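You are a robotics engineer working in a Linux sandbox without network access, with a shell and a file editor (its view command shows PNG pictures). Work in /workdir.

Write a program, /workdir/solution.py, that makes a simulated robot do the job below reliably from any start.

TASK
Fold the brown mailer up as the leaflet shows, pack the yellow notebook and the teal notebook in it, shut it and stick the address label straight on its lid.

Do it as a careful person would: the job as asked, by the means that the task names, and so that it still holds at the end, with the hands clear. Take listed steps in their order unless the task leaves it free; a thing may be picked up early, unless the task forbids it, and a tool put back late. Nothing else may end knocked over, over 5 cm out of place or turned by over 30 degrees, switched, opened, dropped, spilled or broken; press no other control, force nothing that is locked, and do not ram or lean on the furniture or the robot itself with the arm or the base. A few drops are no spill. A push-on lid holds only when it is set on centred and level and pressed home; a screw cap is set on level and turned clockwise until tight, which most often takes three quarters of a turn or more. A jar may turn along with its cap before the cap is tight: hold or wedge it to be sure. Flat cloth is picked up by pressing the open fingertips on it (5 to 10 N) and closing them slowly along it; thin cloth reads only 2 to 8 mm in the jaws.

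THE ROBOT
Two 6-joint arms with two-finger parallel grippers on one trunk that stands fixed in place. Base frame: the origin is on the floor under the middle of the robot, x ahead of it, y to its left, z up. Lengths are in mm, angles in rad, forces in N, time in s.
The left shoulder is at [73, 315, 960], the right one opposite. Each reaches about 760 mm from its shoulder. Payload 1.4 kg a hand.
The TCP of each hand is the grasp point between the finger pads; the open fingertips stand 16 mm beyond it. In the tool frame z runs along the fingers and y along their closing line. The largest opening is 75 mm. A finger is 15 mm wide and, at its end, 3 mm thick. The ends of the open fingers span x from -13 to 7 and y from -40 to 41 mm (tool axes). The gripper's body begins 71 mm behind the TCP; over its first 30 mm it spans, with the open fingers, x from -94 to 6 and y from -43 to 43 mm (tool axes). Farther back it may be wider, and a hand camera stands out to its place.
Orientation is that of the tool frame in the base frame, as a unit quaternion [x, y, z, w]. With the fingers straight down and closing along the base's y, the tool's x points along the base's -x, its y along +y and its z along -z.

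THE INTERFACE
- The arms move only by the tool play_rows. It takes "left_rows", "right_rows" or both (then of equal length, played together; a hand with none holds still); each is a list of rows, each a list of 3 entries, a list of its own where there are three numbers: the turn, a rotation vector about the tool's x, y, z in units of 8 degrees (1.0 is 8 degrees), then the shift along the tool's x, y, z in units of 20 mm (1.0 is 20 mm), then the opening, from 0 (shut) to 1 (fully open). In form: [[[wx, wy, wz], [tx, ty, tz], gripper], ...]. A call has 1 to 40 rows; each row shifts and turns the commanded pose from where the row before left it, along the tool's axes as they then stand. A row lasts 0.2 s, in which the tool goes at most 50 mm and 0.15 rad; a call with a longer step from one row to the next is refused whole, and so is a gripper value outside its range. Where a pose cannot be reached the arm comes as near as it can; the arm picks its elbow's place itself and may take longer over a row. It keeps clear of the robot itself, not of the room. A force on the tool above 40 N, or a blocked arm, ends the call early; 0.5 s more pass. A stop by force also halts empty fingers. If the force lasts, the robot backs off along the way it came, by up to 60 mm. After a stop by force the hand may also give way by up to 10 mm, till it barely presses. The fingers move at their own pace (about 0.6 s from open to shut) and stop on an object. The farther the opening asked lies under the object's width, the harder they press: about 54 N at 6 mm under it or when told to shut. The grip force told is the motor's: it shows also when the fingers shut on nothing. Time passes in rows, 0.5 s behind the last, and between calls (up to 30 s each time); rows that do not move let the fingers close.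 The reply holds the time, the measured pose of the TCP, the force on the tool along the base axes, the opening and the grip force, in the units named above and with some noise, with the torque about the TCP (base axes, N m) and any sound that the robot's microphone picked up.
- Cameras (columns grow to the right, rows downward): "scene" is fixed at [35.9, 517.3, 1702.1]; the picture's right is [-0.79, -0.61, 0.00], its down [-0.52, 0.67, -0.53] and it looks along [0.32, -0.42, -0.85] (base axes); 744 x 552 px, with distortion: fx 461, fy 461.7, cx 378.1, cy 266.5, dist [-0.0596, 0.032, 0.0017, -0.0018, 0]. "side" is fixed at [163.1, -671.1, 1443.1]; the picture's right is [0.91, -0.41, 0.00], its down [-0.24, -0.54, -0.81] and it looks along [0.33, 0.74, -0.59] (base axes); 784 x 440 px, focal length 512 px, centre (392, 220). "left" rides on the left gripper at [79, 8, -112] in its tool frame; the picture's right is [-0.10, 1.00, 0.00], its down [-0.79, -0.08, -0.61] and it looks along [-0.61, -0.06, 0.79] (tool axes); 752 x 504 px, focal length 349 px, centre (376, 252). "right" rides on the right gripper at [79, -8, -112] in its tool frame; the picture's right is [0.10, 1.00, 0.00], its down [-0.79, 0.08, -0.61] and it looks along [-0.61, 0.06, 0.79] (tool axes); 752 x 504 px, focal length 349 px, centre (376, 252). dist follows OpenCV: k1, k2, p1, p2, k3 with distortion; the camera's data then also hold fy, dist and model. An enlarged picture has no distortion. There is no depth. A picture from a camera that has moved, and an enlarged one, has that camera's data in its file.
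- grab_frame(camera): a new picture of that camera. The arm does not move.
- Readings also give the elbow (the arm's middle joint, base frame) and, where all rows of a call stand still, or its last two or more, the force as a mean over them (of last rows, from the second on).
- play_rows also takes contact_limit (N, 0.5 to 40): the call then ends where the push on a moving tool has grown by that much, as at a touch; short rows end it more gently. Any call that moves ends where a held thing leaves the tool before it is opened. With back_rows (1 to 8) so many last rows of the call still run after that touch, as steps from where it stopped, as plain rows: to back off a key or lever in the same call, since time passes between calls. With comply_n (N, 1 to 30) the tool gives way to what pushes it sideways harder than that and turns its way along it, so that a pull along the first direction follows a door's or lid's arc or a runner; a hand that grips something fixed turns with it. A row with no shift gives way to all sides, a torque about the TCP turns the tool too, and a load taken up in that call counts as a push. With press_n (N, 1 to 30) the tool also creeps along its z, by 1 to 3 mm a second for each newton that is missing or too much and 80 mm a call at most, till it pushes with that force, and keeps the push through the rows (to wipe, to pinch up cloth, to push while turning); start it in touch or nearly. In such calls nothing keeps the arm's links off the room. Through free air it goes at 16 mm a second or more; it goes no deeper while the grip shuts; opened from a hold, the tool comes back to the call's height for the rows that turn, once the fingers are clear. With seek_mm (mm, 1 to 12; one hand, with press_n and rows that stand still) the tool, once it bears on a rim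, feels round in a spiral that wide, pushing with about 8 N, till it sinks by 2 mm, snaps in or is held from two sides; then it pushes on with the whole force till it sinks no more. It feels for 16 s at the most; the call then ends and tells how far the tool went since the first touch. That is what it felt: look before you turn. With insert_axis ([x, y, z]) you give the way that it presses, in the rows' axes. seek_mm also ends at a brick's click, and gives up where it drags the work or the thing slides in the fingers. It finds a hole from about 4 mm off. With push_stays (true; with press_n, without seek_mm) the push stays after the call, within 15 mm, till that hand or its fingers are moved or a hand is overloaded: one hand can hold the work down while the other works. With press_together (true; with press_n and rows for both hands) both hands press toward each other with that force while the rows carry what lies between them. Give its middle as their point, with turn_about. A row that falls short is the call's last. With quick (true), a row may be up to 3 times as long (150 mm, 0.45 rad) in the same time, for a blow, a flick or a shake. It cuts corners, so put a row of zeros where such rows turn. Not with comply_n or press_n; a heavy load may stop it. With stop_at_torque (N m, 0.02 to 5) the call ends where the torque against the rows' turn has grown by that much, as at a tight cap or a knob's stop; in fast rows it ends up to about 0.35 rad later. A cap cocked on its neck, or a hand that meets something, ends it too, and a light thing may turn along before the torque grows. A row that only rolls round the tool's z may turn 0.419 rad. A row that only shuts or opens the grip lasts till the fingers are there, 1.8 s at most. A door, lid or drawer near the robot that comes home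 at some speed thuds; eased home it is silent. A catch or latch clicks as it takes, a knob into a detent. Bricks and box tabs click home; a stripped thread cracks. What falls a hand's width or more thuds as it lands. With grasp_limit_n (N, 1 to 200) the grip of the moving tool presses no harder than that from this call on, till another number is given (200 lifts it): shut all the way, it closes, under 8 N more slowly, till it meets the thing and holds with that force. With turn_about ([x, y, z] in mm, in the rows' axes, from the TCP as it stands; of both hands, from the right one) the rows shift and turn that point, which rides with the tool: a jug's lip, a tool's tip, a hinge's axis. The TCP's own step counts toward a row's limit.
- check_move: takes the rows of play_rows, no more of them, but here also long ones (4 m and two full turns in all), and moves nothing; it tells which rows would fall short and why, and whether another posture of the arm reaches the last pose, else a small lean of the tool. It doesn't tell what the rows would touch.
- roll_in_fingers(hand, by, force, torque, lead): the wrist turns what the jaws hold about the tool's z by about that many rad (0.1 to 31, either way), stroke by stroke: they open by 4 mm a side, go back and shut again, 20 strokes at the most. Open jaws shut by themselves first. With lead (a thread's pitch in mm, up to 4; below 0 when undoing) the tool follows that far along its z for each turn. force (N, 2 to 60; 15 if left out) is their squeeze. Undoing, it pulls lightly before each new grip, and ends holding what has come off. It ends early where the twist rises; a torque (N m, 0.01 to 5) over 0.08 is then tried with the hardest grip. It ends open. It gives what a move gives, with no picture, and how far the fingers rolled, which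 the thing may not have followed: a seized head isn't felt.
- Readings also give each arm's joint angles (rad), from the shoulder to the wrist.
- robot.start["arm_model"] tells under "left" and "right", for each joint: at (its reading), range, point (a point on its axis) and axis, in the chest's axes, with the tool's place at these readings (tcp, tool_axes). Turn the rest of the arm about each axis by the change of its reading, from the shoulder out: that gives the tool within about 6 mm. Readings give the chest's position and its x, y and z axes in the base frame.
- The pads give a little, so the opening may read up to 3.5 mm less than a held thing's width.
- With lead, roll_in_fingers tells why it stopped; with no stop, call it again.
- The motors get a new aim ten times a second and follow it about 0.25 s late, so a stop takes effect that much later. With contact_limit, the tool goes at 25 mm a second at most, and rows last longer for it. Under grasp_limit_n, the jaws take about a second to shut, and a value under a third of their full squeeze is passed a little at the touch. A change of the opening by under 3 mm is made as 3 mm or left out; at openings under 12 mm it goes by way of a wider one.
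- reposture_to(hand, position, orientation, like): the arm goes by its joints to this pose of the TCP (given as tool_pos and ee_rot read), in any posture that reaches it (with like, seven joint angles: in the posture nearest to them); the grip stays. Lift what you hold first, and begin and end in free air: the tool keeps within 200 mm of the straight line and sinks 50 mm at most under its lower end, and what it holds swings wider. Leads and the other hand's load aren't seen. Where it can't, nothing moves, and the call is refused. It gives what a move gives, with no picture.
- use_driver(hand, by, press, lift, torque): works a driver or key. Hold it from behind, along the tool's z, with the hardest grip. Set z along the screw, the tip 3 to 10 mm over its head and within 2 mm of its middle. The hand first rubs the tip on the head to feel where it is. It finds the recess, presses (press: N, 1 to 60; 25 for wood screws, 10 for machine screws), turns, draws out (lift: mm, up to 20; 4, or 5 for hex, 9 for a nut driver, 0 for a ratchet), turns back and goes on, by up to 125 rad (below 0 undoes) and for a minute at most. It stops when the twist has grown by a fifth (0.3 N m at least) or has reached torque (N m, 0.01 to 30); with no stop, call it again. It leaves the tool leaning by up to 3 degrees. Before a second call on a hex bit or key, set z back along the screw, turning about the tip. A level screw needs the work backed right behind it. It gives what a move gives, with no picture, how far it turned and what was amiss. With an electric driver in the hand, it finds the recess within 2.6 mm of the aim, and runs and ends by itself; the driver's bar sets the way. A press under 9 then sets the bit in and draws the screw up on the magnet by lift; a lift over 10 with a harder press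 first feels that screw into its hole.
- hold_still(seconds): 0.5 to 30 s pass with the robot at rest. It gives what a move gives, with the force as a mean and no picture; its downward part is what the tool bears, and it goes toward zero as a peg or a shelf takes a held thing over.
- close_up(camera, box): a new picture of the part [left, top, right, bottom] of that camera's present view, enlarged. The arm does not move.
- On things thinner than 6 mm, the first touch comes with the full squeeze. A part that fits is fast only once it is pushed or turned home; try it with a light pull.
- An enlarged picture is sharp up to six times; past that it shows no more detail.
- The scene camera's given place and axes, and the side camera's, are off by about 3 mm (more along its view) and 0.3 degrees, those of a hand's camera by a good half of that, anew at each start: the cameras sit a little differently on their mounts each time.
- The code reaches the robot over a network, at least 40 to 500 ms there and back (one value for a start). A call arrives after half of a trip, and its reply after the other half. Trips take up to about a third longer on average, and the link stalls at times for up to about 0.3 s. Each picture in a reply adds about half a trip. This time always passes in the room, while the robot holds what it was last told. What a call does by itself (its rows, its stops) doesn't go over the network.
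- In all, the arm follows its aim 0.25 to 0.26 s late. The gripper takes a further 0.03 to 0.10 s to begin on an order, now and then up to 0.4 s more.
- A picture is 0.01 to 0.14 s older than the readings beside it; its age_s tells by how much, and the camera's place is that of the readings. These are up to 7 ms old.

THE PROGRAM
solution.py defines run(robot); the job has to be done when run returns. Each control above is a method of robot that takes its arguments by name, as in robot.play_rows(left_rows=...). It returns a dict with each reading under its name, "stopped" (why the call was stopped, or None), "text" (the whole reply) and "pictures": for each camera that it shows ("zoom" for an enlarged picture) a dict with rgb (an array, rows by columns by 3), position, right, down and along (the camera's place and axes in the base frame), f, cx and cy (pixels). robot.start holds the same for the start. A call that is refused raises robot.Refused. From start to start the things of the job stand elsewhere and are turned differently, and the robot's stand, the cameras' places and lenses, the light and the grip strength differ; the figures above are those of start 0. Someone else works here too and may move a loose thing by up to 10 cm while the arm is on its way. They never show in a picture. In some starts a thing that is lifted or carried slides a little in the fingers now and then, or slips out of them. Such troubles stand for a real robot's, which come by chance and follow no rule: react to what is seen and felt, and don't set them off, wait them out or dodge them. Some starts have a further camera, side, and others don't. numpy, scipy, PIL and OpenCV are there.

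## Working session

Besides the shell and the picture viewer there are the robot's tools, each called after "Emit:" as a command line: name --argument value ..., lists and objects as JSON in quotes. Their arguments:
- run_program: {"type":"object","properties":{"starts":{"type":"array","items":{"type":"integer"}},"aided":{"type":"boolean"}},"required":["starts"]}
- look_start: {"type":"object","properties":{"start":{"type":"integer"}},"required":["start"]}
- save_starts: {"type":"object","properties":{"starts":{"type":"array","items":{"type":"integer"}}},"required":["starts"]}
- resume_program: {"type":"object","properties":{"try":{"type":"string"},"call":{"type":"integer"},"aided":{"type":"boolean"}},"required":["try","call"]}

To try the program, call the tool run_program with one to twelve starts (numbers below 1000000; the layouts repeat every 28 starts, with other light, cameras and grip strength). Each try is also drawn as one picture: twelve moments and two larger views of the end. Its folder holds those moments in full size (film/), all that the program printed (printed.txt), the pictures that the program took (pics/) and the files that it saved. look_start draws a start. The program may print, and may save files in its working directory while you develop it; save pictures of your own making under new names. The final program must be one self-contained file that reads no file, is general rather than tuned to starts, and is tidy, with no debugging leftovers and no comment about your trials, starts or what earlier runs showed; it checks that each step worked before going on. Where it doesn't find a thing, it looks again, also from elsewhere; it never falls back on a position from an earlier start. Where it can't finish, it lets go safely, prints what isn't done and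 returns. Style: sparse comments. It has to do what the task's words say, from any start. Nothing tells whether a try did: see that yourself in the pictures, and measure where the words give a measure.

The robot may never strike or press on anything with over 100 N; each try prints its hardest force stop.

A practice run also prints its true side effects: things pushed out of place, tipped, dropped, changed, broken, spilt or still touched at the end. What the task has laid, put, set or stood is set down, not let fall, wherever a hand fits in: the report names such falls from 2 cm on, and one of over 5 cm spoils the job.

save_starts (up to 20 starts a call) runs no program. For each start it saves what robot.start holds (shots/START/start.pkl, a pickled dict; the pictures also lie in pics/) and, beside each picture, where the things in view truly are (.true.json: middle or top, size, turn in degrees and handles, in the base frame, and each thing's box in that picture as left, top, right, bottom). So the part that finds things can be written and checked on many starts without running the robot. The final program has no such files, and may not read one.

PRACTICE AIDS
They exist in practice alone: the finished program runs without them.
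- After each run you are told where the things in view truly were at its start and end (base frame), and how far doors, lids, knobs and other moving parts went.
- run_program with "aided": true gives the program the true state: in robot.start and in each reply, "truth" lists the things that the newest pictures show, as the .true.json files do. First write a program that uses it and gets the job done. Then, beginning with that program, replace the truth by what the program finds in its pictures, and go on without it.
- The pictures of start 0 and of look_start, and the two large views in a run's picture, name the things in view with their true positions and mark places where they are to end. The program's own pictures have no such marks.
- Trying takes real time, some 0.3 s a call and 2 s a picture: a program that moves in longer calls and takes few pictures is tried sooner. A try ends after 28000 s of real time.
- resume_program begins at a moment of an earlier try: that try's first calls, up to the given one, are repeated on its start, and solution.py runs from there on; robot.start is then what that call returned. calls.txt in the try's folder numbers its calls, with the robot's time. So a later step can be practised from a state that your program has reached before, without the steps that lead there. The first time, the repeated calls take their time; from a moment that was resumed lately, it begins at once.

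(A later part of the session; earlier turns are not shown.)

```bash
cd /workdir && ls && wc -l core.py model.py vis.py arm.py solid.py plan.py track.py sight.py bench.py fold.py job.py
```

```text
arm.py
bench.py
blk.py
core.py
dev.py
draw.py
dryall.sh
dryset.sh
dsum.sh
ed.py
fold.py
job.py
lb.py
lg.py
mk.py
model.py
n.sh
nb.py
off.py
old
pics
plan.py
pz.py
q.py
roll.sh
runs
shots
show.py
sight.py
solid.py
solution.py
st.py
st_inj.py
start0
tidy.py
tk.py
track.py
tt.py
ut.py
v
v.png
vis.py
   121 core.py
    37 model.py
   163 vis.py
   184 arm.py
    91 solid.py
   184 plan.py
   328 track.py
   214 sight.py
   345 bench.py
   396 fold.py
   431 job.py
  2494 total
```

```bash
cd /workdir && cat job.py
```

```text
SAG = pose(rot(-0.1 * X)) @ pose(None, 31 * Y)  # from the grip to the middle of the hanging label


class Job(Folder):
    """Packs, shuts and labels the folded mailer, and leads through all steps."""
    # The front fingertip's y and height, the hand's lean and its opening, as a notebook is let down along that finger.
    RUNGS = ((8, 54.5, 40, 14), (3.5, 53, 36, 30), (-15.5, 35.5, 24, 50), (-22, 23, 22, 58), (-26, 7, 20, 62), (-39, 7, 11, 62), (-39, 75, 11, 62))

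    def __init__(self, robot):
        super().__init__(robot)
        self.packed, self.source, self.laid, self.labelled = [], None, False, False

    def face(self, *stations, shun=()):
        self.settle((0, -90, stations), shun=shun)

    def pack(self, colour):
        """Stands a notebook in the mailer and lowers it along the front finger."""
        rig, floor = self.rig, 1.5 + 8 * len(self.packed)
        side = 1 if self.holder[1, 3] > 0 else -1
        hand, arm = HANDS[side < 0], rig[HANDS[side < 0]]
        grip = lambda slant, x=0: at(tool(0, slant, 180), [x, 0, 23])
        book = lambda: self.holder @ pose(rot(Z * np.pi * (self.holder[0, 0] < 0)), SLOTS[colour])

        def taking(rise, slant):
            return station(book() @ np.diag([1., side, 1, 1]), pose(None, [-max(rise - 30, 0) * slant / 100, 0, rise]) @ grip(slant), 0.45)

        def leaning(y, rise, *hold):
            return station(self.frame(side), pose(rot(X * np.radians(40)), [0, y, floor + 3 + rise]) @ up(47) @ grip(*hold))

        def rung(y, z, lean, width, slant, x=0):
            T = at(rot(X * np.radians(lean)) @ tool(0, slant, 180), [x, y, floor + z], TIP - width / 2 * Y)
            return station(self.frame(side), T, width / 75)

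        self.face(([hand], leaning(45, 60, 20)), ([hand], rung(*self.RUNGS[4], 20)), shun=[rig.bodies(hand, taking(0, 25))[0][:16]])
        self.find_holder()
        self.stock(colour)
        card = self.card('floor')
        lowering = lambda *hold: [(leaning(45, 60, *hold), card)] + [(rung(*r, *hold), []) for r in self.RUNGS[2:6]]
        _, (slant,) = rig.either(lambda slant: [(taking(rise, slant), card) for rise in (105, 0)] + lowering(slant), [20], [32], [hand])
        self.stock()
        rig.travel(hand, *taking(50, slant)[:2])
        rig.go(hand, taking(0, slant), rest=2)
        rig.jaws(hand, 0, grasp_limit_n=40)
        self.note('gripped ' + self.told(colour), hand)  #DEV
        self.stock(colour)
        self.source = taking(0, slant)[0]
        arm.load = [(BOOK, inv(self.source) @ book())]
        self.check_grip(hand)
        rig.go(hand, taking(30, slant)[0], taking(105, slant)[0], step=15)
        self.check_grip(hand)
        rig.travel(hand, leaning(45, 60, slant)[0], 0)
        self.note('above ' + self.told(colour), hand)  #DEV
        self.check_grip(hand)
        hold = self.measure_hold(hand, colour)
        if min(rig.clearance(hand, s, NOBODY, near) for s, near in lowering(*hold)) < -5:
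            raise Stuck('the notebook has shifted too far in the fingers')
        rig.go(hand, leaning(45, 60, *hold), leaning(50, 6, *hold), leaning(56, 0, *hold), rest=2)
        arm.load = []
        for r in self.RUNGS:
            rig.go(hand, rung(*r, *hold), step=8, grasp_limit_n=200)
            self.note(f'rung {r[0]} ' + self.told(colour), hand)  #DEV
        self.waiting.remove(colour)

    def regard_load(self, hand, T, marks, views=()):
        """A picture of what a hand holds, taken from above by the other one."""
        arm = self.rig[hand]
        load, arm.load = arm.load, []
        self.rig.things['load'] = [(solid, arm.true() @ P) for solid, P in load]
        try:
            return self.eyes.regard(other(hand), T, marks, views, T[2, :3], 0.98)
        finally:
            arm.load, self.rig.things['load'] = load, []

    def measure_hold(self, hand, colour):
        """The fingers' slant and their place along the notebook that they hold."""
        arm, marks, views, face = self.rig[hand], rim_marks(colour, 73, 47, 30), [], pose(rot(X * np.pi / 2))
        T = arm.true() @ arm.load[0][1] @ face
        for _ in range(3):
            views.append(self.regard_load(hand, T, marks, views))
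            seen, found = polish(views[-1:], marks, T, (8, 4, 2, 1))
            self.found('held ' + colour, found, [seen, *(inv(T) @ found)[:2, 3], np.degrees(yaw_of(inv(T) @ found))])  #DEV
            if seen > 0.5:
                T = found
                break
        self.rig.park(other(hand))
        self.check_grip(hand)
        G = face @ inv(T) @ arm.true()
        return np.degrees(np.arctan2(G[0, 2], -G[2, 2])), apply(G, TIP)[0]

    def bed(self, colour):
        """Checks that a notebook lies in the mailer, and pushes it in if an end rests on a side wall."""
        rig, ys = self.rig, np.linspace(-5, 30, 5)
        inside = patch(colour, 1, np.linspace(-40, 40, 7), ys, 10 + 8 * len(self.packed))
        walls = {side: patch(colour, 1, side * np.array([92, 94]), ys, 50) for side in (1, -1)}
        view = self.eyes.regard(HANDS[int(self.holder[1, 3] < 0)], self.B, inside + walls[1] + walls[-1], (), Z, 1)
        on_wall, side = max((likeness([view], marks, self.B), side) for side, marks in walls.items())
        print('packed', colour, likeness([view], inside, self.B), on_wall, self.told(colour))  #DEV
        if on_wall > 0:
            way = lambda x, z, *turn: station(self.frame(side), standing(tool(90, *turn), [x, 8, z]))
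            places = ((135, 85), (135, 54), (80, 54), (80, 85))
            hand, turn = rig.either(lambda *turn: [(way(*place, *turn), self.card('floor')) for place in places], [25, 270], [20, 180])
            rig.travel(hand, way(*places[0], *turn)[0], 0, rest=2)
            rig.go(hand, *[way(*place, *turn) for place in places[1:]], step=5)
            self.note('swept ' + self.told(colour), hand)  #DEV
        elif likeness([view], inside, self.B) < 0.4:
            raise Stuck(f'the {colour} notebook does not show in the mailer')
        else:
            self.packed.append(colour)

    def check_grip(self, hand):
        if not 3.5 < self.rig[hand].width < 12:
            raise Stuck('the notebook is not in the fingers')

    def clasp(self, side, name, point, heading, opening, back=0, **angles):
        """The station with a panel between the jaws; heading is the fingers' direction in the flat blank."""
        P = panel_poses(np.eye(4), {**self.seen_from(side), **angles})[name]
        way = rot(Z * np.radians(heading))
        return station(self.frame(side), P @ at(aim(way @ X, way @ Y), np.array([*point, 0]) - back * way @ X), opening)

    def pin(self, side, stations):
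        """The hand from the other side presses on the notebooks."""
        hand = HANDS[side > 0]
        self.face(*[([hand], s) for s in stations()], ([other(hand)], self.press(side, 'lid')))
        self.rig.park(hand)
        card = self.card('floor', back=self.angles['back'])
        self.hold_down(other(hand), side, 'lid', [(self.rig.bodies(hand, s), card) for s in stations()])

    def twist(self, hand, name, way, most):
        """Takes a flap of the lid between the jaws and turns it in."""
        rig, start = self.rig, self.angles[name]
        rig.travel(hand, way(start, 0.6, 45)[0], 0.6)
        self.expect(**{name: (0, 0.54 * most, 80)})
        rig.go(hand, way(start, 0.6), rest=2)
        rig.jaws(hand, 0, grasp_limit_n=45)
        self.note('gripped', hand)  #DEV
        rig.go(hand, *[way(angle, 0) for angle in np.linspace(start, most, 9)], rest=12)
        self.note('twisted', hand)  #DEV
        rig.go(hand, *[way(angle, 0) for angle in np.linspace(most, 0.57 * most, 4)])
        rig.jaws(hand, 0.35, grasp_limit_n=200)
        rig.go(hand, way(0.57 * most, 0.35, 45))

    def curl(self, side, name, crease, outward, heading, leans, length, force, **outcomes):
        """Wipes a half-folded flap on toward the lid until the other finger is behind that. Returns the stations for going on."""
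        rig, hand, turn = self.rig, HANDS[side > 0], rot(Z * np.radians(heading))
        P = panel_poses(np.eye(4), self.angles)['lid']

        def way(ahead, high, push=0, behind=2.0, lean=leans[-1]):
            R = rot(X * np.radians(max(0, lean - self.angles['lid']))) @ P[:3, :3] @ aim(turn @ X, turn @ Y)
            T = at(R, apply(P, np.r_[crease, ahead] + (high + 3) * outward), TIP - (ahead + behind) / 2 * Y * np.sign(R[1, 1]))
            return station(self.frame(side), T, (ahead + behind) / 75, -push * force * np.round(P[:3, :3] @ outward))

        def arc(angle, push, behind):
            _, high, ahead = length * radial(angle)[0] - 12 * radial(max(angle, leans[0] + 7))[0]
            return way(ahead, high + 2, push, behind, np.interp(angle, [60, 105], leans))

        start = min(self.angles[name], 95)
        T, opening, _ = arc(start, 0, 14)
        self.approach(hand, pose(None, 22 * self.frame(side)[:3, :3] @ P[:3, :3] @ outward) @ T, opening)
        self.expect(**outcomes)
        for part in (np.linspace(start, 105, 7), (118, 130, 142)):
            pushes = [min(1, (angle - start) / 15, 1.05 * radial(angle)[0][2] + (angle < 90)) for angle in part]
            rig.go(hand, *[arc(angle, push, np.interp(angle, [90, 105, 120], [14, 7, 2])) for angle, push in zip(part, pushes)], step=5, turn=0.08)
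            self.note('arc', hand)  #DEV
            if rig[hand].width > 75 * rig[hand].grip + 9:
                raise Stuck('the flap has slipped off the fingertip')
        return way

    def fold_wing(self, side):
        """Bends a wing in, then squeezes it against the lid so that it springs back less."""
        rig, hand, name = self.rig, HANDS[side > 0], 'wing' + 'LR'[side > 0]
        way = lambda angle, *rest: self.clasp(side, 'wingR', (110, 192), 226, *rest, wingR=angle)
        self.pin(side, lambda: [way(112, 0), way(0, 0.6, 45)])
        if self.angles[name] < 45:
            self.twist(hand, name, way, 112)
            self.look([hand])
        if self.angles[name] >= 40:
            way = self.curl(side, name, (87.3, 182), X, 214, (0, 0), 39, 4.5, **{name: (30, 90, 125)}, lid=self.angles['lid'] + np.array([-10, 0, 12]))
            rig.go(hand, way(19, -35, 0.45), way(19, -39, 0.2), step=4, rest=1)
            self.note('wiped', hand)  #DEV
            rig.go(hand, way(19, -39, 0.1), grasp_limit_n=35)
            rig.wait(9)
            self.note('nipped', hand)  #DEV
            rig.go(hand, way(48, -35, 0, 4), step=4, grasp_limit_n=200)
            rig.go(hand, way(48, 25, 0, 8))
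        self.lift(other(hand), 70)

    def fold_tuck(self):
        way = lambda angle, *rest: self.clasp(1, 'tuck', (25, 255), 232, *rest, tuck=angle, lid=np.interp(angle, [0, 50, 88], [self.angles['lid'], 7, -7]))
        self.pin(1, lambda: [way(88, 0), way(60, 0)])
        self.twist('right', 'tuck', way, 88)
        self.expect(lid=self.angles['lid'] + np.array([-12, -2, 8]))
        self.lift('left', 70)

    def shut_way(self, lid, width, lean, force, depth=25):
        """Two fingertips astride the lid's front crease; the hand leans about the one that is on the lid, at a depth behind the crease."""
        tip = apply(panel_poses(np.eye(4), {**self.angles, 'lid': lid})['lid'], [8, 232 - depth, -1.5])
        T = standing(tool(180, np.interp(lid, [10, 45, 70], [38, 24, 10]), 0), -width / 2 * Y, width / 75)
        return station(self.B, pose(rot(X * np.radians(lean)), tip) @ T, width / 75, -force * Z)

    def shut(self):
        """Pinches the tuck flap in and bears straight down, which doesn't push the mailer away, until the flap is behind the front wall."""
        rig, hand, way, arm = self.rig, 'right', self.shut_way, self.rig['right']
        stations = [self.clasp(1, 'tuck', (10, 255), 232, 0.5, tuck=angle) for angle in (10, 60)]
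        stations += [way(6, 24, 4, 8), way(24, 24, 0, 5), way(76, 24, 52, 2), way(91, 35, -10, 11)]
        stations.append((up(70) @ stations[-1][0], 0.5, 0 * Z))
        self.face(*[([hand], s) for s in stations], *self.label_room())
        rig.park('left')
        self.curl(1, 'tuck', (10, 232), Y, 232, (60, 12), 43, 6, lid=(-10, 5, 60), tuck=(30, 70, 100))
        for force in (5, 6, 7, 8, 9.5):
            rig.go(hand, way(6, 24, 4, force), step=3, turn=0.05, rest=1)
            depth = 121.5 - np.hypot(*apply(inv(self.B @ BACK @ up(48)) @ arm.bent(), TIP + [6.5, -arm.width / 2, 0])[1:])
            self.note(f"wiped {rig.reply[hand + '_grasp_force']} {depth:.1f}", hand)  #DEV
            if depth > 22:
                break
        depth = np.clip(depth, 18, 32)
        for lid, force in ((24, 5.5), (37, 4.2), (50, 3.3), (63, 2.9), (76, 2.7)):
            rig.go(hand, way(lid, 0.8 * depth + 3, lid - 23, force, depth), step=5, turn=0.05, rest=1)
            self.note(f"lid {lid} {rig.reply[hand + '_grasp_force']}", hand)  #DEV
        self.expect(lid=(0, 90, 95))
        for lid, more, lean, force in ((77, 2, 38, 2.7), (78, 4, 25, 3), (80, 7, 10, 3.5), (86, 10, -5, 4), (91, 10, -10, 5)):
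            rig.go(hand, way(lid, depth + more, lean, force, depth), step=5, turn=0.07, rest=1)
            self.note(f'free {lid}', hand)  #DEV
        if (arm.bent() - arm.goal)[2, 3] < 18:
            rig.go(hand, way(91, depth + 10, -10, 11, depth))
            rig.wait(8)
            self.note('pressed', hand)  #DEV
        T = arm.true()
        rig.go(hand, (T, None, 0 * Z), up(15) @ T, up(70) @ T, step=6)

    def on_lid(self):
        return self.B @ pose(None, [0, 1.75, 49.5])

    def laying(self, grip, lay, height, back=0.0):
        """The tool pose that holds the label's near end over its place while the far end lies on the lid."""
        slide = 73.5 - np.sqrt(73.5 ** 2 - min(height, 73.5 * np.sin(np.radians(lay + 5))) ** 2)
        return self.on_lid() @ pose(rot(-X * np.radians(lay)), [0, slide - back - 27.5, height]) @ grip

    def taking(self, grip, pitch, bend, shift=0 * Z):
        """The tool pose that holds the label's overhang, bent up from a line across it."""
        line = self.feeder @ pose(rot(-X * np.radians(pitch)), np.add([0, bend, 73.5], shift))
        return line @ pose(None, (-31 - bend) * Y) @ grip

    def label_grip(self, *places):
        """The hand, its grip, and the slopes at which it can take the label and bring it to some places over the lid."""
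        rig, hand, taking, found = self.rig, HANDS[int(self.feeder[1, 3] < 0)], self.taking, []
        grip = lambda slant, camera: at(rot(Z * np.radians(slant)) @ aim(Y, camera * X), 0 * Z)
        mate = rig.bodies(other(hand), (rig.home(other(hand)), 1, 0 * Z))
        overhang = rig.things.pop('label')
        for camera in (-rig[hand].s, rig[hand].s):
            def make(pitch, slant, lay):
                G = grip(slant, camera)
                poses = [(taking(G, pitch, -31), 0.48), (taking(G, pitch, -31) @ up(-30), 0.48), (taking(G, pitch, -18, [0, -25, 45]), 0)]
                poses += [(self.laying(G, lay, *place), 0) for place in places]
                return [((T, opening, 0 * Z), mate, []) for T, opening in poses]

            found.append((*rig.fit(hand, make, [36, -15 * camera, 35], [24, 30, 20]), camera))
            if found[-1][0] > 5:
                break
        rig.things['label'] = overhang
        mark, (pitch, slant, lay), camera = max(found, key=lambda option: option[0])
        if mark == -np.inf:
            raise Stuck('there is no room to take the label')
        return hand, grip(slant, camera), pitch, lay

    def label_room(self):
        """What the hands must reach for labelling. The mailer is easier to turn while it is open."""
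        with contextlib.suppress(Stuck):
            hand, G, _, lay = self.label_grip()
            return [([hand], (self.laying(G, lay, height), 0, 0 * Z)) for height in (6, 75)]
        return []

    def take_label(self, hand, G, pitch):
        """Takes the label by its overhang and peels it off."""
        rig, taking = self.rig, self.taking
        rig.park(other(hand))
        rig.travel(hand, taking(G, pitch, -31) @ up(-30), 0.48, rest=3)
        view = self.eyes.shoot(hand)
        for edge in (4, 1.5):
            seen, self.feeder = polish([view], label_marks(edge) + overhang_marks(edge), self.feeder, (edge / 2, edge / 4), 0.5)
        self.found('label near', self.feeder, [seen])  #DEV
        if seen < 0.2:
            self.feeder[2, 3] = TABLE + 1.5
            raise Stuck('the label is not where it was')
        rig.things['label'] = []
        rig.go(hand, taking(G, pitch, -31), step=8, rest=2)
        rig.go(hand, (taking(G, pitch, -18), 0.1), step=2, grasp_limit_n=25)
        rig.jaws(hand, 0)
        self.note('gripped ' + self.told_label(), hand)  #DEV
        self.source = taking(G, pitch, -18)
        rig.go(hand, *[taking(G, pitch, -18, shift) for shift in ([0, -8, 18], [0, -16, 42], [0, -21, 68])], step=5, rest=1)
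        self.note('peeled ' + self.told_label(), hand)  #DEV
        rig[hand].load = [(LABEL, inv(G) @ pose(None, 31 * Y))]

    def measure_grip(self, hand, G):
        """The grip on the label, from the parts of its rim that show against the lid."""
        arm, lid = self.rig[hand], inv(self.on_lid())
        T, marks = arm.true() @ inv(G) @ SAG, []
        view = self.regard_load(hand, T, LABEL_MARKS)
        eye = apply(lid, view.T[:3, 3])
        for colour, sign, P in LABEL_MARKS:
            rays = apply(lid @ T, P) - eye
            keep = (sign > 0) | np.all(np.abs(eye - rays * eye[2] / rays[:, 2:]) < [92, 58, 1], axis=1)
            marks += [(colour, sign, P[keep])] if keep.any() else []
        seen, found = polish([view], marks, T, (4, 2, 1, 0.5))
        found = found @ pose(None, -(inv(T) @ found)[1, 3] / 2 * Y)  # half of a shift along it comes of how it hangs
        self.found('label held', found, [seen, *(inv(T) @ found)[:2, 3]])  #DEV
        if seen < 0.3:
            raise Stuck('the label is not in the fingers')
        return SAG @ inv(found) @ arm.goal

    def label(self):
        rig = self.rig
        self.find_feeder()
        side = 1 if self.feeder[1, 3] < 0 else -1
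        helper = HANDS[side < 0]
        pressing = lambda force: lambda x: station(self.on_lid() @ np.diag([side, 1., 1, 1]), standing(tool(*x[2:]), [*x[:2], 0]), 0, -force * Z)
        try:
            hand, G, pitch, lay = self.label_grip((6, 0), (75, 0), (10, 30))
        except Stuck:
            self.face(([helper], pressing(6)([-5, 18, 0, 25, 300])), *self.label_room())
            raise
        self.take_label(hand, G, pitch)
        rig.travel(hand, self.laying(G, lay, 73.5 * np.sin(np.radians(lay + 5)) + 22), 0, rest=3, pace=0.6)
        self.note('above ' + self.told_label(), hand)  #DEV
        G = self.measure_grip(hand, G)
        way = lambda height, back=0, opening=0: (self.laying(G, lay, height, back), opening, 0 * Z)
        mates = [(rig.bodies(hand, s), []) for s in (way(5), way(70), way(12, 0, 0.25), way(12, 35, 0.25))]
        self.hold(helper, pressing(7), [-62, 15, 0, 30, 300], [12, 27, 60, 20, 70], mates)
        self.expect(lid=(20, 90, 95))
        rig[hand].load = []
        for height in (55, 35, 20, 5):
            rig.go(hand, way(height), step=5, rest=1)
            self.note(f'down {height} ' + self.told_label(), hand)  #DEV
        self.lift(helper, 12)
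        self.hold(helper, pressing(6), [-5, 20, 0, 28, 300], [10, 10, 60, 18, 70], mates[:1] + mates[2:])
        rig.go(hand, way(9, 0, 0.2), rest=3, grasp_limit_n=200)
        rig.go(hand, way(9, 35, 0.2), step=3, rest=1)
        self.note('let go ' + self.told_label(), hand, helper)  #DEV
        self.laid = True
        self.lift(helper, 30)

    def smooth_label(self):
        """Dabs the label down row by row, since wiping would drag the mailer along, and checks where it is."""
        rig = self.rig
        way = lambda lean, y, rise=0, force=0: station(self.on_lid(), standing(tool(90, lean, 270), [0, y, rise], 0.45), 0.45, -force * Z)
        self.face(*[(HANDS, way(15, y, 0, 6)) for y in (36, -36)])
        hand, (lean,) = rig.either(lambda lean: [(way(lean, y, 0, 6), []) for y in (36, -36)], [15], [25])
        self.approach(hand, *way(lean, 36, 20)[:2])
        dab = ((6, 0), (0, 0), (0, 7), (0, 7), (0, 0), (6, 0))
        rig.go(hand, *[way(lean, y, *moment) for y in np.linspace(36, -36, 8) for moment in dab], step=8)
        self.note('dabbed ' + self.told_label(), hand)  #DEV
        self.lift(hand)
        seen, T = polish([self.eyes.regard(hand, self.on_lid(), LABEL_MARKS)], LABEL_MARKS, self.on_lid(), (8, 4, 2, 1))
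        off = inv(self.on_lid()) @ T
        self.found('label stuck', T, [seen, *off[:2, 3], np.degrees(yaw_of(off))])  #DEV
        self.labelled = seen > 0.45
        if self.labelled and (np.hypot(*off[:2, 3]) > 12 or abs(yaw_of(off)) > 0.14):
            print('Not done well: the label is off the middle of the lid, or askew.')

    def let_go(self):
        """After a mishap: puts back what a hand holds, opens the fingers and lifts both hands."""
        rig = self.rig
        for hand, arm in rig.arms.items():
            with contextlib.suppress(Stuck):
                if arm.load and (arm.width > 3.5 or arm.load[0][0] is LABEL):
                    if np.linalg.norm((arm.true() - self.source)[:3, 3]) > 20:
                        rig.travel(hand, up(105) @ self.source)
                    rig.go(hand, self.source, step=8)
            arm.load, arm.tip = [], TIP
            with contextlib.suppress(Stuck):
                rig.go(hand, (arm.true(), min(1, max(arm.grip, arm.width / 75 + 0.3)), 0 * Z), rest=2, grasp_limit_n=200)
                if arm.true()[2, 3] < TABLE + 210:
                    self.lift(hand, 70)
        if self.holder is not None:
            self.stock()

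    def step(self, what, done, move, *numbers):
        """Makes a move, looks at what came of it, and makes it again until it has worked."""
        for attempt in range(5):
            if done():
                return
            self.wary = not attempt
            self.begin(what, attempt)  #DEV
            try:
                move(*numbers)
            except Stuck as trouble:
                print(f'Trying again to {what}: {trouble}.')
                self.let_go()
            with contextlib.suppress(Stuck):
                self.rig.clear()
            if self.rig.floor == TABLE:
                self.look()
        if not done():
            raise Stuck(f'could not {what}')

    def steps(self):
        past = lambda name, angle: lambda: self.angles[name] > angle or self.closed()
        yield 'find the things', lambda: self.rig.floor == TABLE, self.survey
        yield 'lift the front wall', past('front', 12), self.lift_front
        yield 'fold the back wall', past('back', 76), self.fold_back
        yield 'fold the front wall', past('front', 76), self.fold_front
        for side in (1, -1):
            yield 'lift a side flap', lambda: self.side_lifted(side), self.lift_side, side
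            yield 'fold a side wall', lambda: 'LR'[side > 0] in self.locked, self.fold_side, side
        for colour in SLOTS:
            yield f'pack the {colour} notebook', lambda: colour not in self.waiting, self.pack, colour
            yield f'lay the {colour} notebook flat', lambda: colour in self.packed, self.bed, colour
        for side in (-1, 1):
            yield 'fold a wing of the lid', past('wing' + 'LR'[side > 0], 85), self.fold_wing, side
        yield 'bend the tuck flap', past('tuck', 35), self.fold_tuck
        yield 'shut the lid', self.closed, self.shut
        yield 'stick the label on', lambda: self.laid, self.label
        yield 'shut the lid', self.closed, self.shut
        yield 'smooth the label down', lambda: self.labelled, self.smooth_label
        yield 'shut the lid', self.closed, self.shut


def run(robot):
    job = Job(robot)
    steps = job.steps()
    for what, *rest in steps:
        try:
            job.step(what, *rest)
        except (Stuck, robot.Refused) as trouble:
            job.let_go()
            undone = dict.fromkeys([what] + [later for later, *_ in steps])
            print(f"Stopped: {trouble}. Not done: {', '.join(undone)}.")
    with contextlib.suppress(Stuck):
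        job.rig.clear()
```

```bash
cd /workdir && cat bench.py | sed -n 1,345p
```

```text
BOOK = block((-73, 73), (-4, 4), (-47, 47))
HOLDER = block((-60, 60), (-52, 52), (-1.5, 32))
FEEDER = [block((-60, 60), (-9, 99), (-1.5, 73.5)), block((-50, 50), (-19, -9), (63.5, 73.5))]
LABEL = block((-30, 30), (-42.5, 42.5), (-1, 1))
OVERHANG = block((-33, 33), (-46, -19), (69, 78), 6)  # a touch here levers the label off its feeder
FRONT, BACK, SIDE = pose(rot(Z * np.pi), -62.5 * Y), pose(None, 62.5 * Y), pose(rot(-Z * np.pi / 2), 98.2 * X)
TOP = SIDE @ pose(None, 48 * Y)
NOBODY = ([], [])
SHUT = dict(lid=91, tuck=88, wingL=91, wingR=91)


def at(R, p, tip=TIP):
    """The tool pose with orientation R that has a point of the tool at p."""
    return pose(R, np.asarray(p, float) - R @ np.asarray(tip, float))


def up(height):
    return pose(None, height * Z)


def tool(toward, lean, camera):
    """Fingers leaning from straight down toward a bearing, the camera at another bearing (degrees)."""
    a, t, c = np.radians([toward, lean, camera])
    return rot(t * np.array([np.sin(a), -np.cos(a), 0])) @ aim(-Z, [np.cos(c), np.sin(c), 0])


def standing(R, p, opening=0.0):
    """Like at, with the lowest point of the fingers at the height of p."""
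    T = at(R, p)
    return up(p[2] - lowest([(f, T @ pose(None, [0, s * 37.5 * opening, 0])) for s in (1, -1) for f in FINGERS[s]])) @ T


def station(frame, T, opening=0.0, push=0 * Z):
    """A tool pose with its opening and push, given in a frame that may be a mirror image."""
    return frame @ T @ np.diag([1, np.sign(np.linalg.det(frame)), 1, 1]), opening, frame[:3, :3] @ push


def radial(angle):
    """Along a flap folded by an angle about the x axis, and square to it in the way it folds."""
    c, s = np.cos(np.radians(angle)), np.sin(np.radians(angle))
    return np.array([0, c, s]), np.array([0, -s, c])


class Routes:
    """The cheapest ways along which the mailer can slide, on a grid of x, y and yaw."""
    NEXT = np.stack(np.mgrid[-1:2, -1:2, -1:2], -1)
    LENGTHS = np.linalg.norm(NEXT * [15, 15, 26], axis=-1)

    def __init__(self, angles, things, rim, depth, left, x):
        self.grid = np.stack(np.meshgrid(x + np.arange(-90, 181, 15), np.arange(-345, 346, 15), np.arange(0, 360, 10), indexing='ij'), -1)
        self.outline = np.vstack([apply(T, CUT[name][0]) for name, T in panel_poses(np.eye(4), angles).items()])[::4]
        self.rim, free = rim, np.zeros((400, 250), np.uint8)
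        free[:int(left / 4) + 200, 30:int(depth / 4)] = 1
        for parts in things:
            cv2.fillConvexPoly(free, cv2.convexHull(np.int32(corners(parts)[:, :2] / 4 + [0, 200])), 0)
        self.room = 4 * (cv2.distanceTransform(free, cv2.DIST_L2, 5) - cv2.distanceTransform(1 - free, cv2.DIST_L2, 5))
        self.tolls = np.array([self.toll(row) for row in self.grid])
        self.tolls[[0, -1]] = self.tolls[:, [0, -1]] = 1e4

    def toll(self, places):
        """What it costs to come near other things or the table's edge."""
        outline = self.outline[:, 0] + 1j * self.outline[:, 1]
        P = (places[..., :1] + 1j * places[..., 1:2]) + np.exp(1j * np.radians(places[..., 2:])) * outline
        room = self.room[np.clip(P.imag / 4 + 200, 0, 399).astype(int), np.clip(P.real / 4, 0, 249).astype(int)].min(-1)
        overhang = self.rim + 68 - np.minimum(P.real.mean(-1) + 15, places[..., 0])
        return (np.maximum(35 - room, 0) / 6) ** 2 + 20 * np.maximum(5 - room, 0) + (np.maximum(overhang, 0) / 4) ** 2

    def spread(self, place):
        self.costs = np.full(self.tolls.shape, 1e7)
        self.costs.flat[np.linalg.norm(apart(self.grid, place), axis=-1).argmin()] = 0
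        for _ in range(60):
            self.costs = np.minimum(self.costs, self.tolls + grey_erosion(self.costs, structure=-self.LENGTHS, mode='wrap'))

    def way_to(self, cell):
        """The poses that lead to a cell, without the start."""
        way = []
        while self.costs[cell] > 0:
            way.insert(0, placed(self.grid[cell]))
            cells = (cell + self.NEXT.reshape(-1, 3)) % self.costs.shape
            cell = tuple(cells[np.argmin(self.costs[tuple(cells.T)] + np.where(self.LENGTHS > 0, self.LENGTHS, 1e7).ravel())])
        return way


def placed(place):
    return flat_pose(*place[:2], np.radians(place[2]))


def apart(places, place):
    d = places - np.asarray(place, float)
    d[..., 2] = np.degrees(wrap(np.radians(d[..., 2])))
    return d


class Bench:
    """Knows where things stand, and slides the mailer to where the hands have room."""
    FINE = np.r_[0.7, 0.7, 0.5, [1.5] * (len(NAMES) - 1)]

    def __init__(self, robot):
        self.rig = Mover(robot)
        self.eyes = Eyes(self.rig)
        self.B, self.angles, self.loose, self.locked = None, dict.fromkeys(NAMES[1:], 0.0), {}, []
        self.holder, self.feeder, self.waiting = None, None, list(SLOTS)
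        self.depth, self.wary, self.settled = 630.0, False, None

    def survey(self):
        rig, eyes, views = self.rig, self.eyes, []
        if self.B is None:
            self.B, views = eyes.calibrate()
            self.update()
            self.depth = max(self.depth, corners(rig.things['mailer'])[:, 0].max() + 10)
            self.widen(rig.things['mailer'])
        wide = [eyes.shoot(c) for c in eyes.offsets]
        for hand in HANDS:
            wide.append(eyes.scan(hand))
            rig.park(hand)
        rig.rim = rig.rim or table_edge(views + wide)
        self.find_holder(views + wide)
        self.find_feeder(wide)
        rig.floor, rig.depth = TABLE, max(self.depth + 25, self.holder[0, 3] + 125, self.feeder[0, 3] + 60)

    def widen(self, parts):
        """The room's wall is some way beyond whatever stands on the table."""
        self.rig.wall = max(self.rig.wall, corners(parts)[:, 1].max() + 45)

    def find(self, what, marks, T, views, *sight):
        """Looks at a thing from new places until two pictures agree on where it is; T is where it was last seen."""
        yaws, fresh, wrong = np.arange(0, 360, 6) if T is None else np.degrees(yaw_of(T)) + np.arange(-48, 49, 6), [], []
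        T = locate(views, marks, yaws)[1] if T is None else T
        for attempt in range(10):
            hand = HANDS[attempt % 2 if attempt in (4, 5) else int(T[1, 3] < 0)]
            self.rig.park(other(hand))
            fresh.append(self.eyes.scan(hand, views) if attempt in (4, 5) else self.eyes.regard(hand, T, marks, fresh, *sight))
            T = locate([*views, *fresh], marks, yaws, wrong=wrong)[1]
            best = sorted(fresh, key=lambda view: likeness([view], marks, T))[-2:]
            score, T = polish(best, marks, T, (2, 1))
            self.found(what, T, [likeness([v], marks, T) for v in fresh])  #DEV
            if score > (1.45 if attempt < 3 else 1) and likeness(best[:1], marks, T) > 0.3:
                return T
            if attempt % 2 and score < 0.9 and len(views):
                wrong.append(T[:2, 3])
                T = locate([*views, *fresh], marks, yaws, wrong=wrong)[1]
        raise Stuck(f'the {what} is not in sight')

    def find_holder(self, views=()):
        marks = [mark for colour in self.waiting for mark in book_marks(colour, SLOTS[colour][1])]
        self.holder = self.find('notebook holder', marks, self.holder, views, Y, 0.6)
        self.stock()
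        self.widen(self.rig.things['holder'])

    def stock(self, without=None):
        books = [(BOOK, self.holder @ pose(None, SLOTS[c])) for c in self.waiting if c != without]
        self.rig.things['holder'] = [(HOLDER, self.holder)] + books

    def find_feeder(self, views=()):
        self.feeder = self.find('label', FEEDER_MARKS, self.feeder, views)
        self.rig.things.update(feeder=[(part, self.feeder) for part in FEEDER], label=[(OVERHANG, self.feeder)])

    def update(self):
        coming = {name: middle for name, (_, middle, _) in self.loose.items()}
        later = card_solids(self.B, {**self.angles, **coming}) if coming else []
        self.rig.things['mailer'] = card_solids(self.B, self.angles) + later

    def closed(self):
        """A lid whose tuck flap isn't behind the front wall springs up farther than this."""
        return bool(self.angles['lid'] > 66) and len(self.locked) == 2

    def expect(self, **outcomes):
        """Notes the lowest, likeliest and highest angle at which creases will rest after the coming move."""
        self.loose.update(outcomes)
        self.update()

    def tracker(self, views, B, shift, ranges):
        fast = [name + tag for tag in self.locked for name in ('fear', 'bear', 'outer', 'top', 'inner')]
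        covered = [name for name in fast if 'ear' in name] + ['wingL', 'wingR', 'tuck'] * self.closed()
        sigma = [0.3 if name in fast + covered else np.ptp(ranges[name]) / 2 if name in ranges else 3 for name in NAMES[1:]]
        return Tracker(views, Tracker.pack(B, self.angles), np.r_[shift, shift, shift / 2, sigma], covered)

    def track(self, views, shift, ranges):
        """The best fit to some views, with its quality; a poor one is tried again from a rough search."""
        fits = []
        for widened, (turn, enough) in enumerate(((0, 0.72), (44, 0.55), (44, 0.5), (180, 0))):
            B = self.B
            if turn:
                B = locate(views, mailer_marks(self.angles), np.degrees(yaw_of(B)) + np.arange(-turn, turn + 1, 4), B[:2, 3], 140)[1]
            if widened == 2:
                ranges = {name: (-30, 130) for name in NAMES[1:] if name[-1] not in self.locked or 'wing' in name}
            tracker = self.tracker(views, B, shift, ranges)
            fits.append((tracker.search(ranges) - 0.04 * widened, tracker))
            if max(quality for quality, _ in fits) > enough:
                break
        return max(fits, key=lambda fit: fit[0])

    def look(self, hands=HANDS, shift=6.0):
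        """Measures the mailer; each picture is taken from where it tells the most."""
        eyes, ranges = self.eyes, {name: (low, high) for name, (low, _, high) in self.loose.items()}
        self.angles.update({name: middle for name, (_, middle, _) in self.loose.items()})
        tracker, views = self.tracker([], self.B, shift, ranges), []
        middle = corners(card_solids(self.B, self.angles)).mean(0)
        wanted = [0, 1, 2] + [NAMES.index(name) + 2 for name in ranges]
        weights = np.where(np.isin(np.arange(len(self.FINE)), wanted), 1, 0.3)
        worth = lambda view: -0.5 * np.log(tracker.foresee(view)[1] + self.FINE ** 2) @ weights
        for attempt in range(5):
            views = views[-2:] + [eyes.peek(hands, middle, worth, views)]
            if not attempt:
                count, camera = max([(0, '')] + [(tracker.foresee(eyes.preview(c))[0], c) for c in eyes.offsets])
                views += [eyes.shoot(camera, middle, 280)] if count > 50 else []
            quality, fit = self.track(views, shift, ranges)
            sure = np.all(np.diag(fit.spread)[wanted] < 6 * self.FINE[wanted] ** 2) and len(views) > 1
            self.looked(quality, fit, views, sure)  #DEV
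            if quality > (0.6 if attempt < 3 else 0.45) and (sure or attempt):
                self.B, angles = fit.unpack(fit.state)
                self.angles.update(angles)
                self.angles.update(SHUT if self.closed() else {})
                self.loose = {}
                return self.update()
            tracker = fit if quality > 0.6 else tracker
        raise Stuck('the mailer is not in sight')

    def approach(self, hand, T, opening):
        """Goes to a pose near the mailer, and makes sure that it has not been moved meanwhile."""
        self.rig.travel(hand, T, opening, rest=2)
        if self.wary and not self.loose:
            self.wary, tracker = False, self.tracker([self.eyes.shoot(hand)], self.B, 2.0, {})
            tracker.fit((5, 4, 3))
            self.glanced(tracker)  #DEV
            if tracker.found.sum() < 0.4 * (tracker.sought.sum() - 30):
                raise Stuck('the mailer has been moved')

    def put(self, hand, T, opening, push):
        self.approach(hand, up(30) @ T, opening)
        above, touching = (up(4) @ T, opening, 0 * Z), (T, opening, -1.5 * Z)
        self.rig.go(hand, above, above, touching, touching, touching, (T, opening, push), step=10)

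    def lift(self, hand, height=60):
        T = self.rig[hand].true()
        self.rig.go(hand, (T, None, 0 * Z), up(height) @ T, step=15)

    def frame(self, side):
        return self.B @ np.diag([side, 1., 1, 1])

    def settle(self, *options, shun=()):
        """Slides the mailer until the hands have room. Each option is (y, yaw, stations): the place liked best, and
        the (hands, station) that must be possible for the mailer as it stands. Returns the number of the one reached."""
        rig, x, before, known = self.rig, max(400, self.rig.rim + 72), inv(self.B), {}
        things = [rig.things['holder'], rig.things['feeder'] + rig.things['label'], *shun]
        routes = Routes(self.angles, things, rig.rim, self.depth, rig.wall - 15, x)

        def dislike(k, places):
            return 2 * routes.toll(places) + np.abs(apart(places, [x, *options[k][:2]])) @ [1 / 3, 1 / 8, 1 / 1.5]

        def cramp(k, place):
            if (k, *place) not in known:
                D = placed(place) @ before
                rooms = [max(rig.clearance(h, (D @ T, opening, D[:3, :3] @ push), NOBODY, [], 16) for h in hands) for hands, (T, opening, push) in options[k][2]]
                known[(k, *place)] = sum((16 - room) ** 2 / 4 for room in rooms)
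            return known[(k, *place)]

        dislikes = np.array([[dislike(k, row) for row in routes.grid] for k in range(len(options))])
        inertia, self.settled = 10 * (self.settled == options[0][:2]), options[0][:2]
        for moves in range(14):
            here = Tracker.pack(self.B, self.angles)[:3]
            stay, option = min((dislike(k, here) + cramp(k, here), k) for k in range(len(options)))
            routes.spread(here)
            costs, best, goal = dislikes + 0.04 * routes.costs, stay - 10 - (3 * moves or inertia), None
            for i in np.argsort(costs, axis=None)[:400]:
                k, *cell = np.unravel_index(i, costs.shape)
                if costs.flat[i] >= best:
                    break
                cost = costs.flat[i] + cramp(k, routes.grid[tuple(cell)])
                if cost < best:
                    best, goal = cost, tuple(cell)
            print('settle', here, round(stay), '->', goal and routes.grid[goal], round(best), len(known))  #DEV
            if goal is None or moves > 11 and stay < best + 40:
                return option
            way = routes.way_to(goal) or [placed(routes.grid[goal])]
            self.carry(way) if self.angles['front'] > 70 and self.angles['lid'] < 30 else self.drag(way[:6][-1])
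        raise Stuck('the mailer does not get to where the hands have room')

    def drag(self, goal):
        """Slides the mailer toward a pose with two fingertips on it. It follows only in part, and turns only while it slides, so they go farther and in loops."""
        rig, options, force, start = self.rig, [], 10, self.B
        turn, shares = wrap(yaw_of(goal) - yaw_of(start)), np.linspace(0, 1, 6)
        height = 49.5 if self.closed() else 1.5

        def way(T, s):
            A = start @ T
            return pose(rot(2.2 * turn * s * Z) @ A[:3, :3], (A + 1.3 * (blend(start, goal, s) @ T - A))[:3, 3])

        for hand in HANDS:
            for x, y, camera in np.ndindex(3, 6 if self.angles['back'] < 3 else 2, 12):
                T = standing(tool(0, 0, 30 * camera), [40 * x - 40, 40 * y - 20, height], 1.0)
                slack = np.minimum.accumulate([min(rig[hand].slack(way(T, s)), (way(T, s)[0, 3] - rig.rim - 45) / 100) for s in shares])
                n = int(np.sum(slack >= 0.1))
                if n > 1:
                    options.append((n + 2 * min(slack[n - 1], 0.4) - np.hypot(40 * x - 40, 40 * y - 60) / 400, n, hand, T))
        upright = self.angles['back'] > 45 > self.angles['lid']
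        walls = lambda s: card_solids(blend(start, goal, s), self.angles, ['floor']) if upright else []
        for _, n, hand, T in sorted(options, key=lambda option: -option[0]):
            if all(rig.clearance(hand, (way(T, s), 1, -force * Z), NOBODY, walls(s)) > 6 for s in shares[:n]):
                break
        else:
            raise Stuck('no hand reaches the mailer')
        rig.park(other(hand))
        self.put(hand, way(T, 0), 1, -force * Z)
        end = shares[n - 1]
        loops = np.ceil(max(500 * abs(turn) * end - np.linalg.norm((way(T, end) - way(T, 0))[:3, 3]) - 8, 0) / 130)
        poses = [pose(None, rot(2 * np.pi * loops * s * Z)[0] * min(22, 90 * loops * min(s, 1 - s))) @ way(T, s * end) for s in np.linspace(0, 1, int(10 * loops) + n)]
        rig.go(hand, *[(B, 1, force * (0.42 * unit((B - A)[:3, 3]) - Z)) for A, B in zip(poses, poses[1:])], step=16, rest=2)
        self.note(f'dragged {loops} to {Tracker.pack(blend(start, goal, end), self.angles)[:3]}', hand)  #DEV
        self.B = blend(start, goal, 0.85 * end)
        self.update()
        self.lift(hand, 35)
        self.look([hand], 15)

    def carry(self, way):
        """Takes the mailer by its front wall and slides it along as much of a way as one grip allows."""
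        rig, angle = self.rig, self.angles['front']
        way = [self.B] + [way[i] for i in np.unique(np.round(np.linspace(-1, len(way) - 1, 6)[1:]).clip(0).astype(int))]
        best, spread = [0, 0, 0, 0 if self.locked else 12], [55, 25, 50, 6 if self.locked else 10]

        def grip(x, slant, camera, lean):
            R = rot(X * np.radians(angle - 90 + lean)) @ tool(0, slant, 180 * (camera > 0))
            return FRONT @ at(R, x * X + 24 * radial(angle + lean)[0])

        for n in range(len(way), 1, -1):
            moments = [(B, rise, card_solids(B, self.angles, ['front'])) for B, rise in [(way[n - 1], 38), (way[0], 38)] + [(B, 0) for B in way[:n]]]
            make = lambda *x: [((up(rise) @ B @ grip(*x), 0.3, 0 * Z), card) for B, rise, card in moments]
            with contextlib.suppress(Stuck):
                hand, found = rig.either(make, best, spread)
                break
        else:
            raise Stuck('no hand reaches the front wall')
        T = grip(*found)
        self.approach(hand, up(38) @ self.B @ T, 0.5)
        rig.go(hand, self.B @ T)
        rig.jaws(hand, 0, grasp_limit_n=20)
        self.note('gripped', hand)  #DEV
        rig.go(hand, *[B @ T for B in way[1:n]], step=18, rest=2)
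        self.B = way[n - 1]
        self.update()
        rig.jaws(hand, 0.5, grasp_limit_n=200)
        rig.go(hand, up(38) @ self.B @ T)
        self.look([hand])
```

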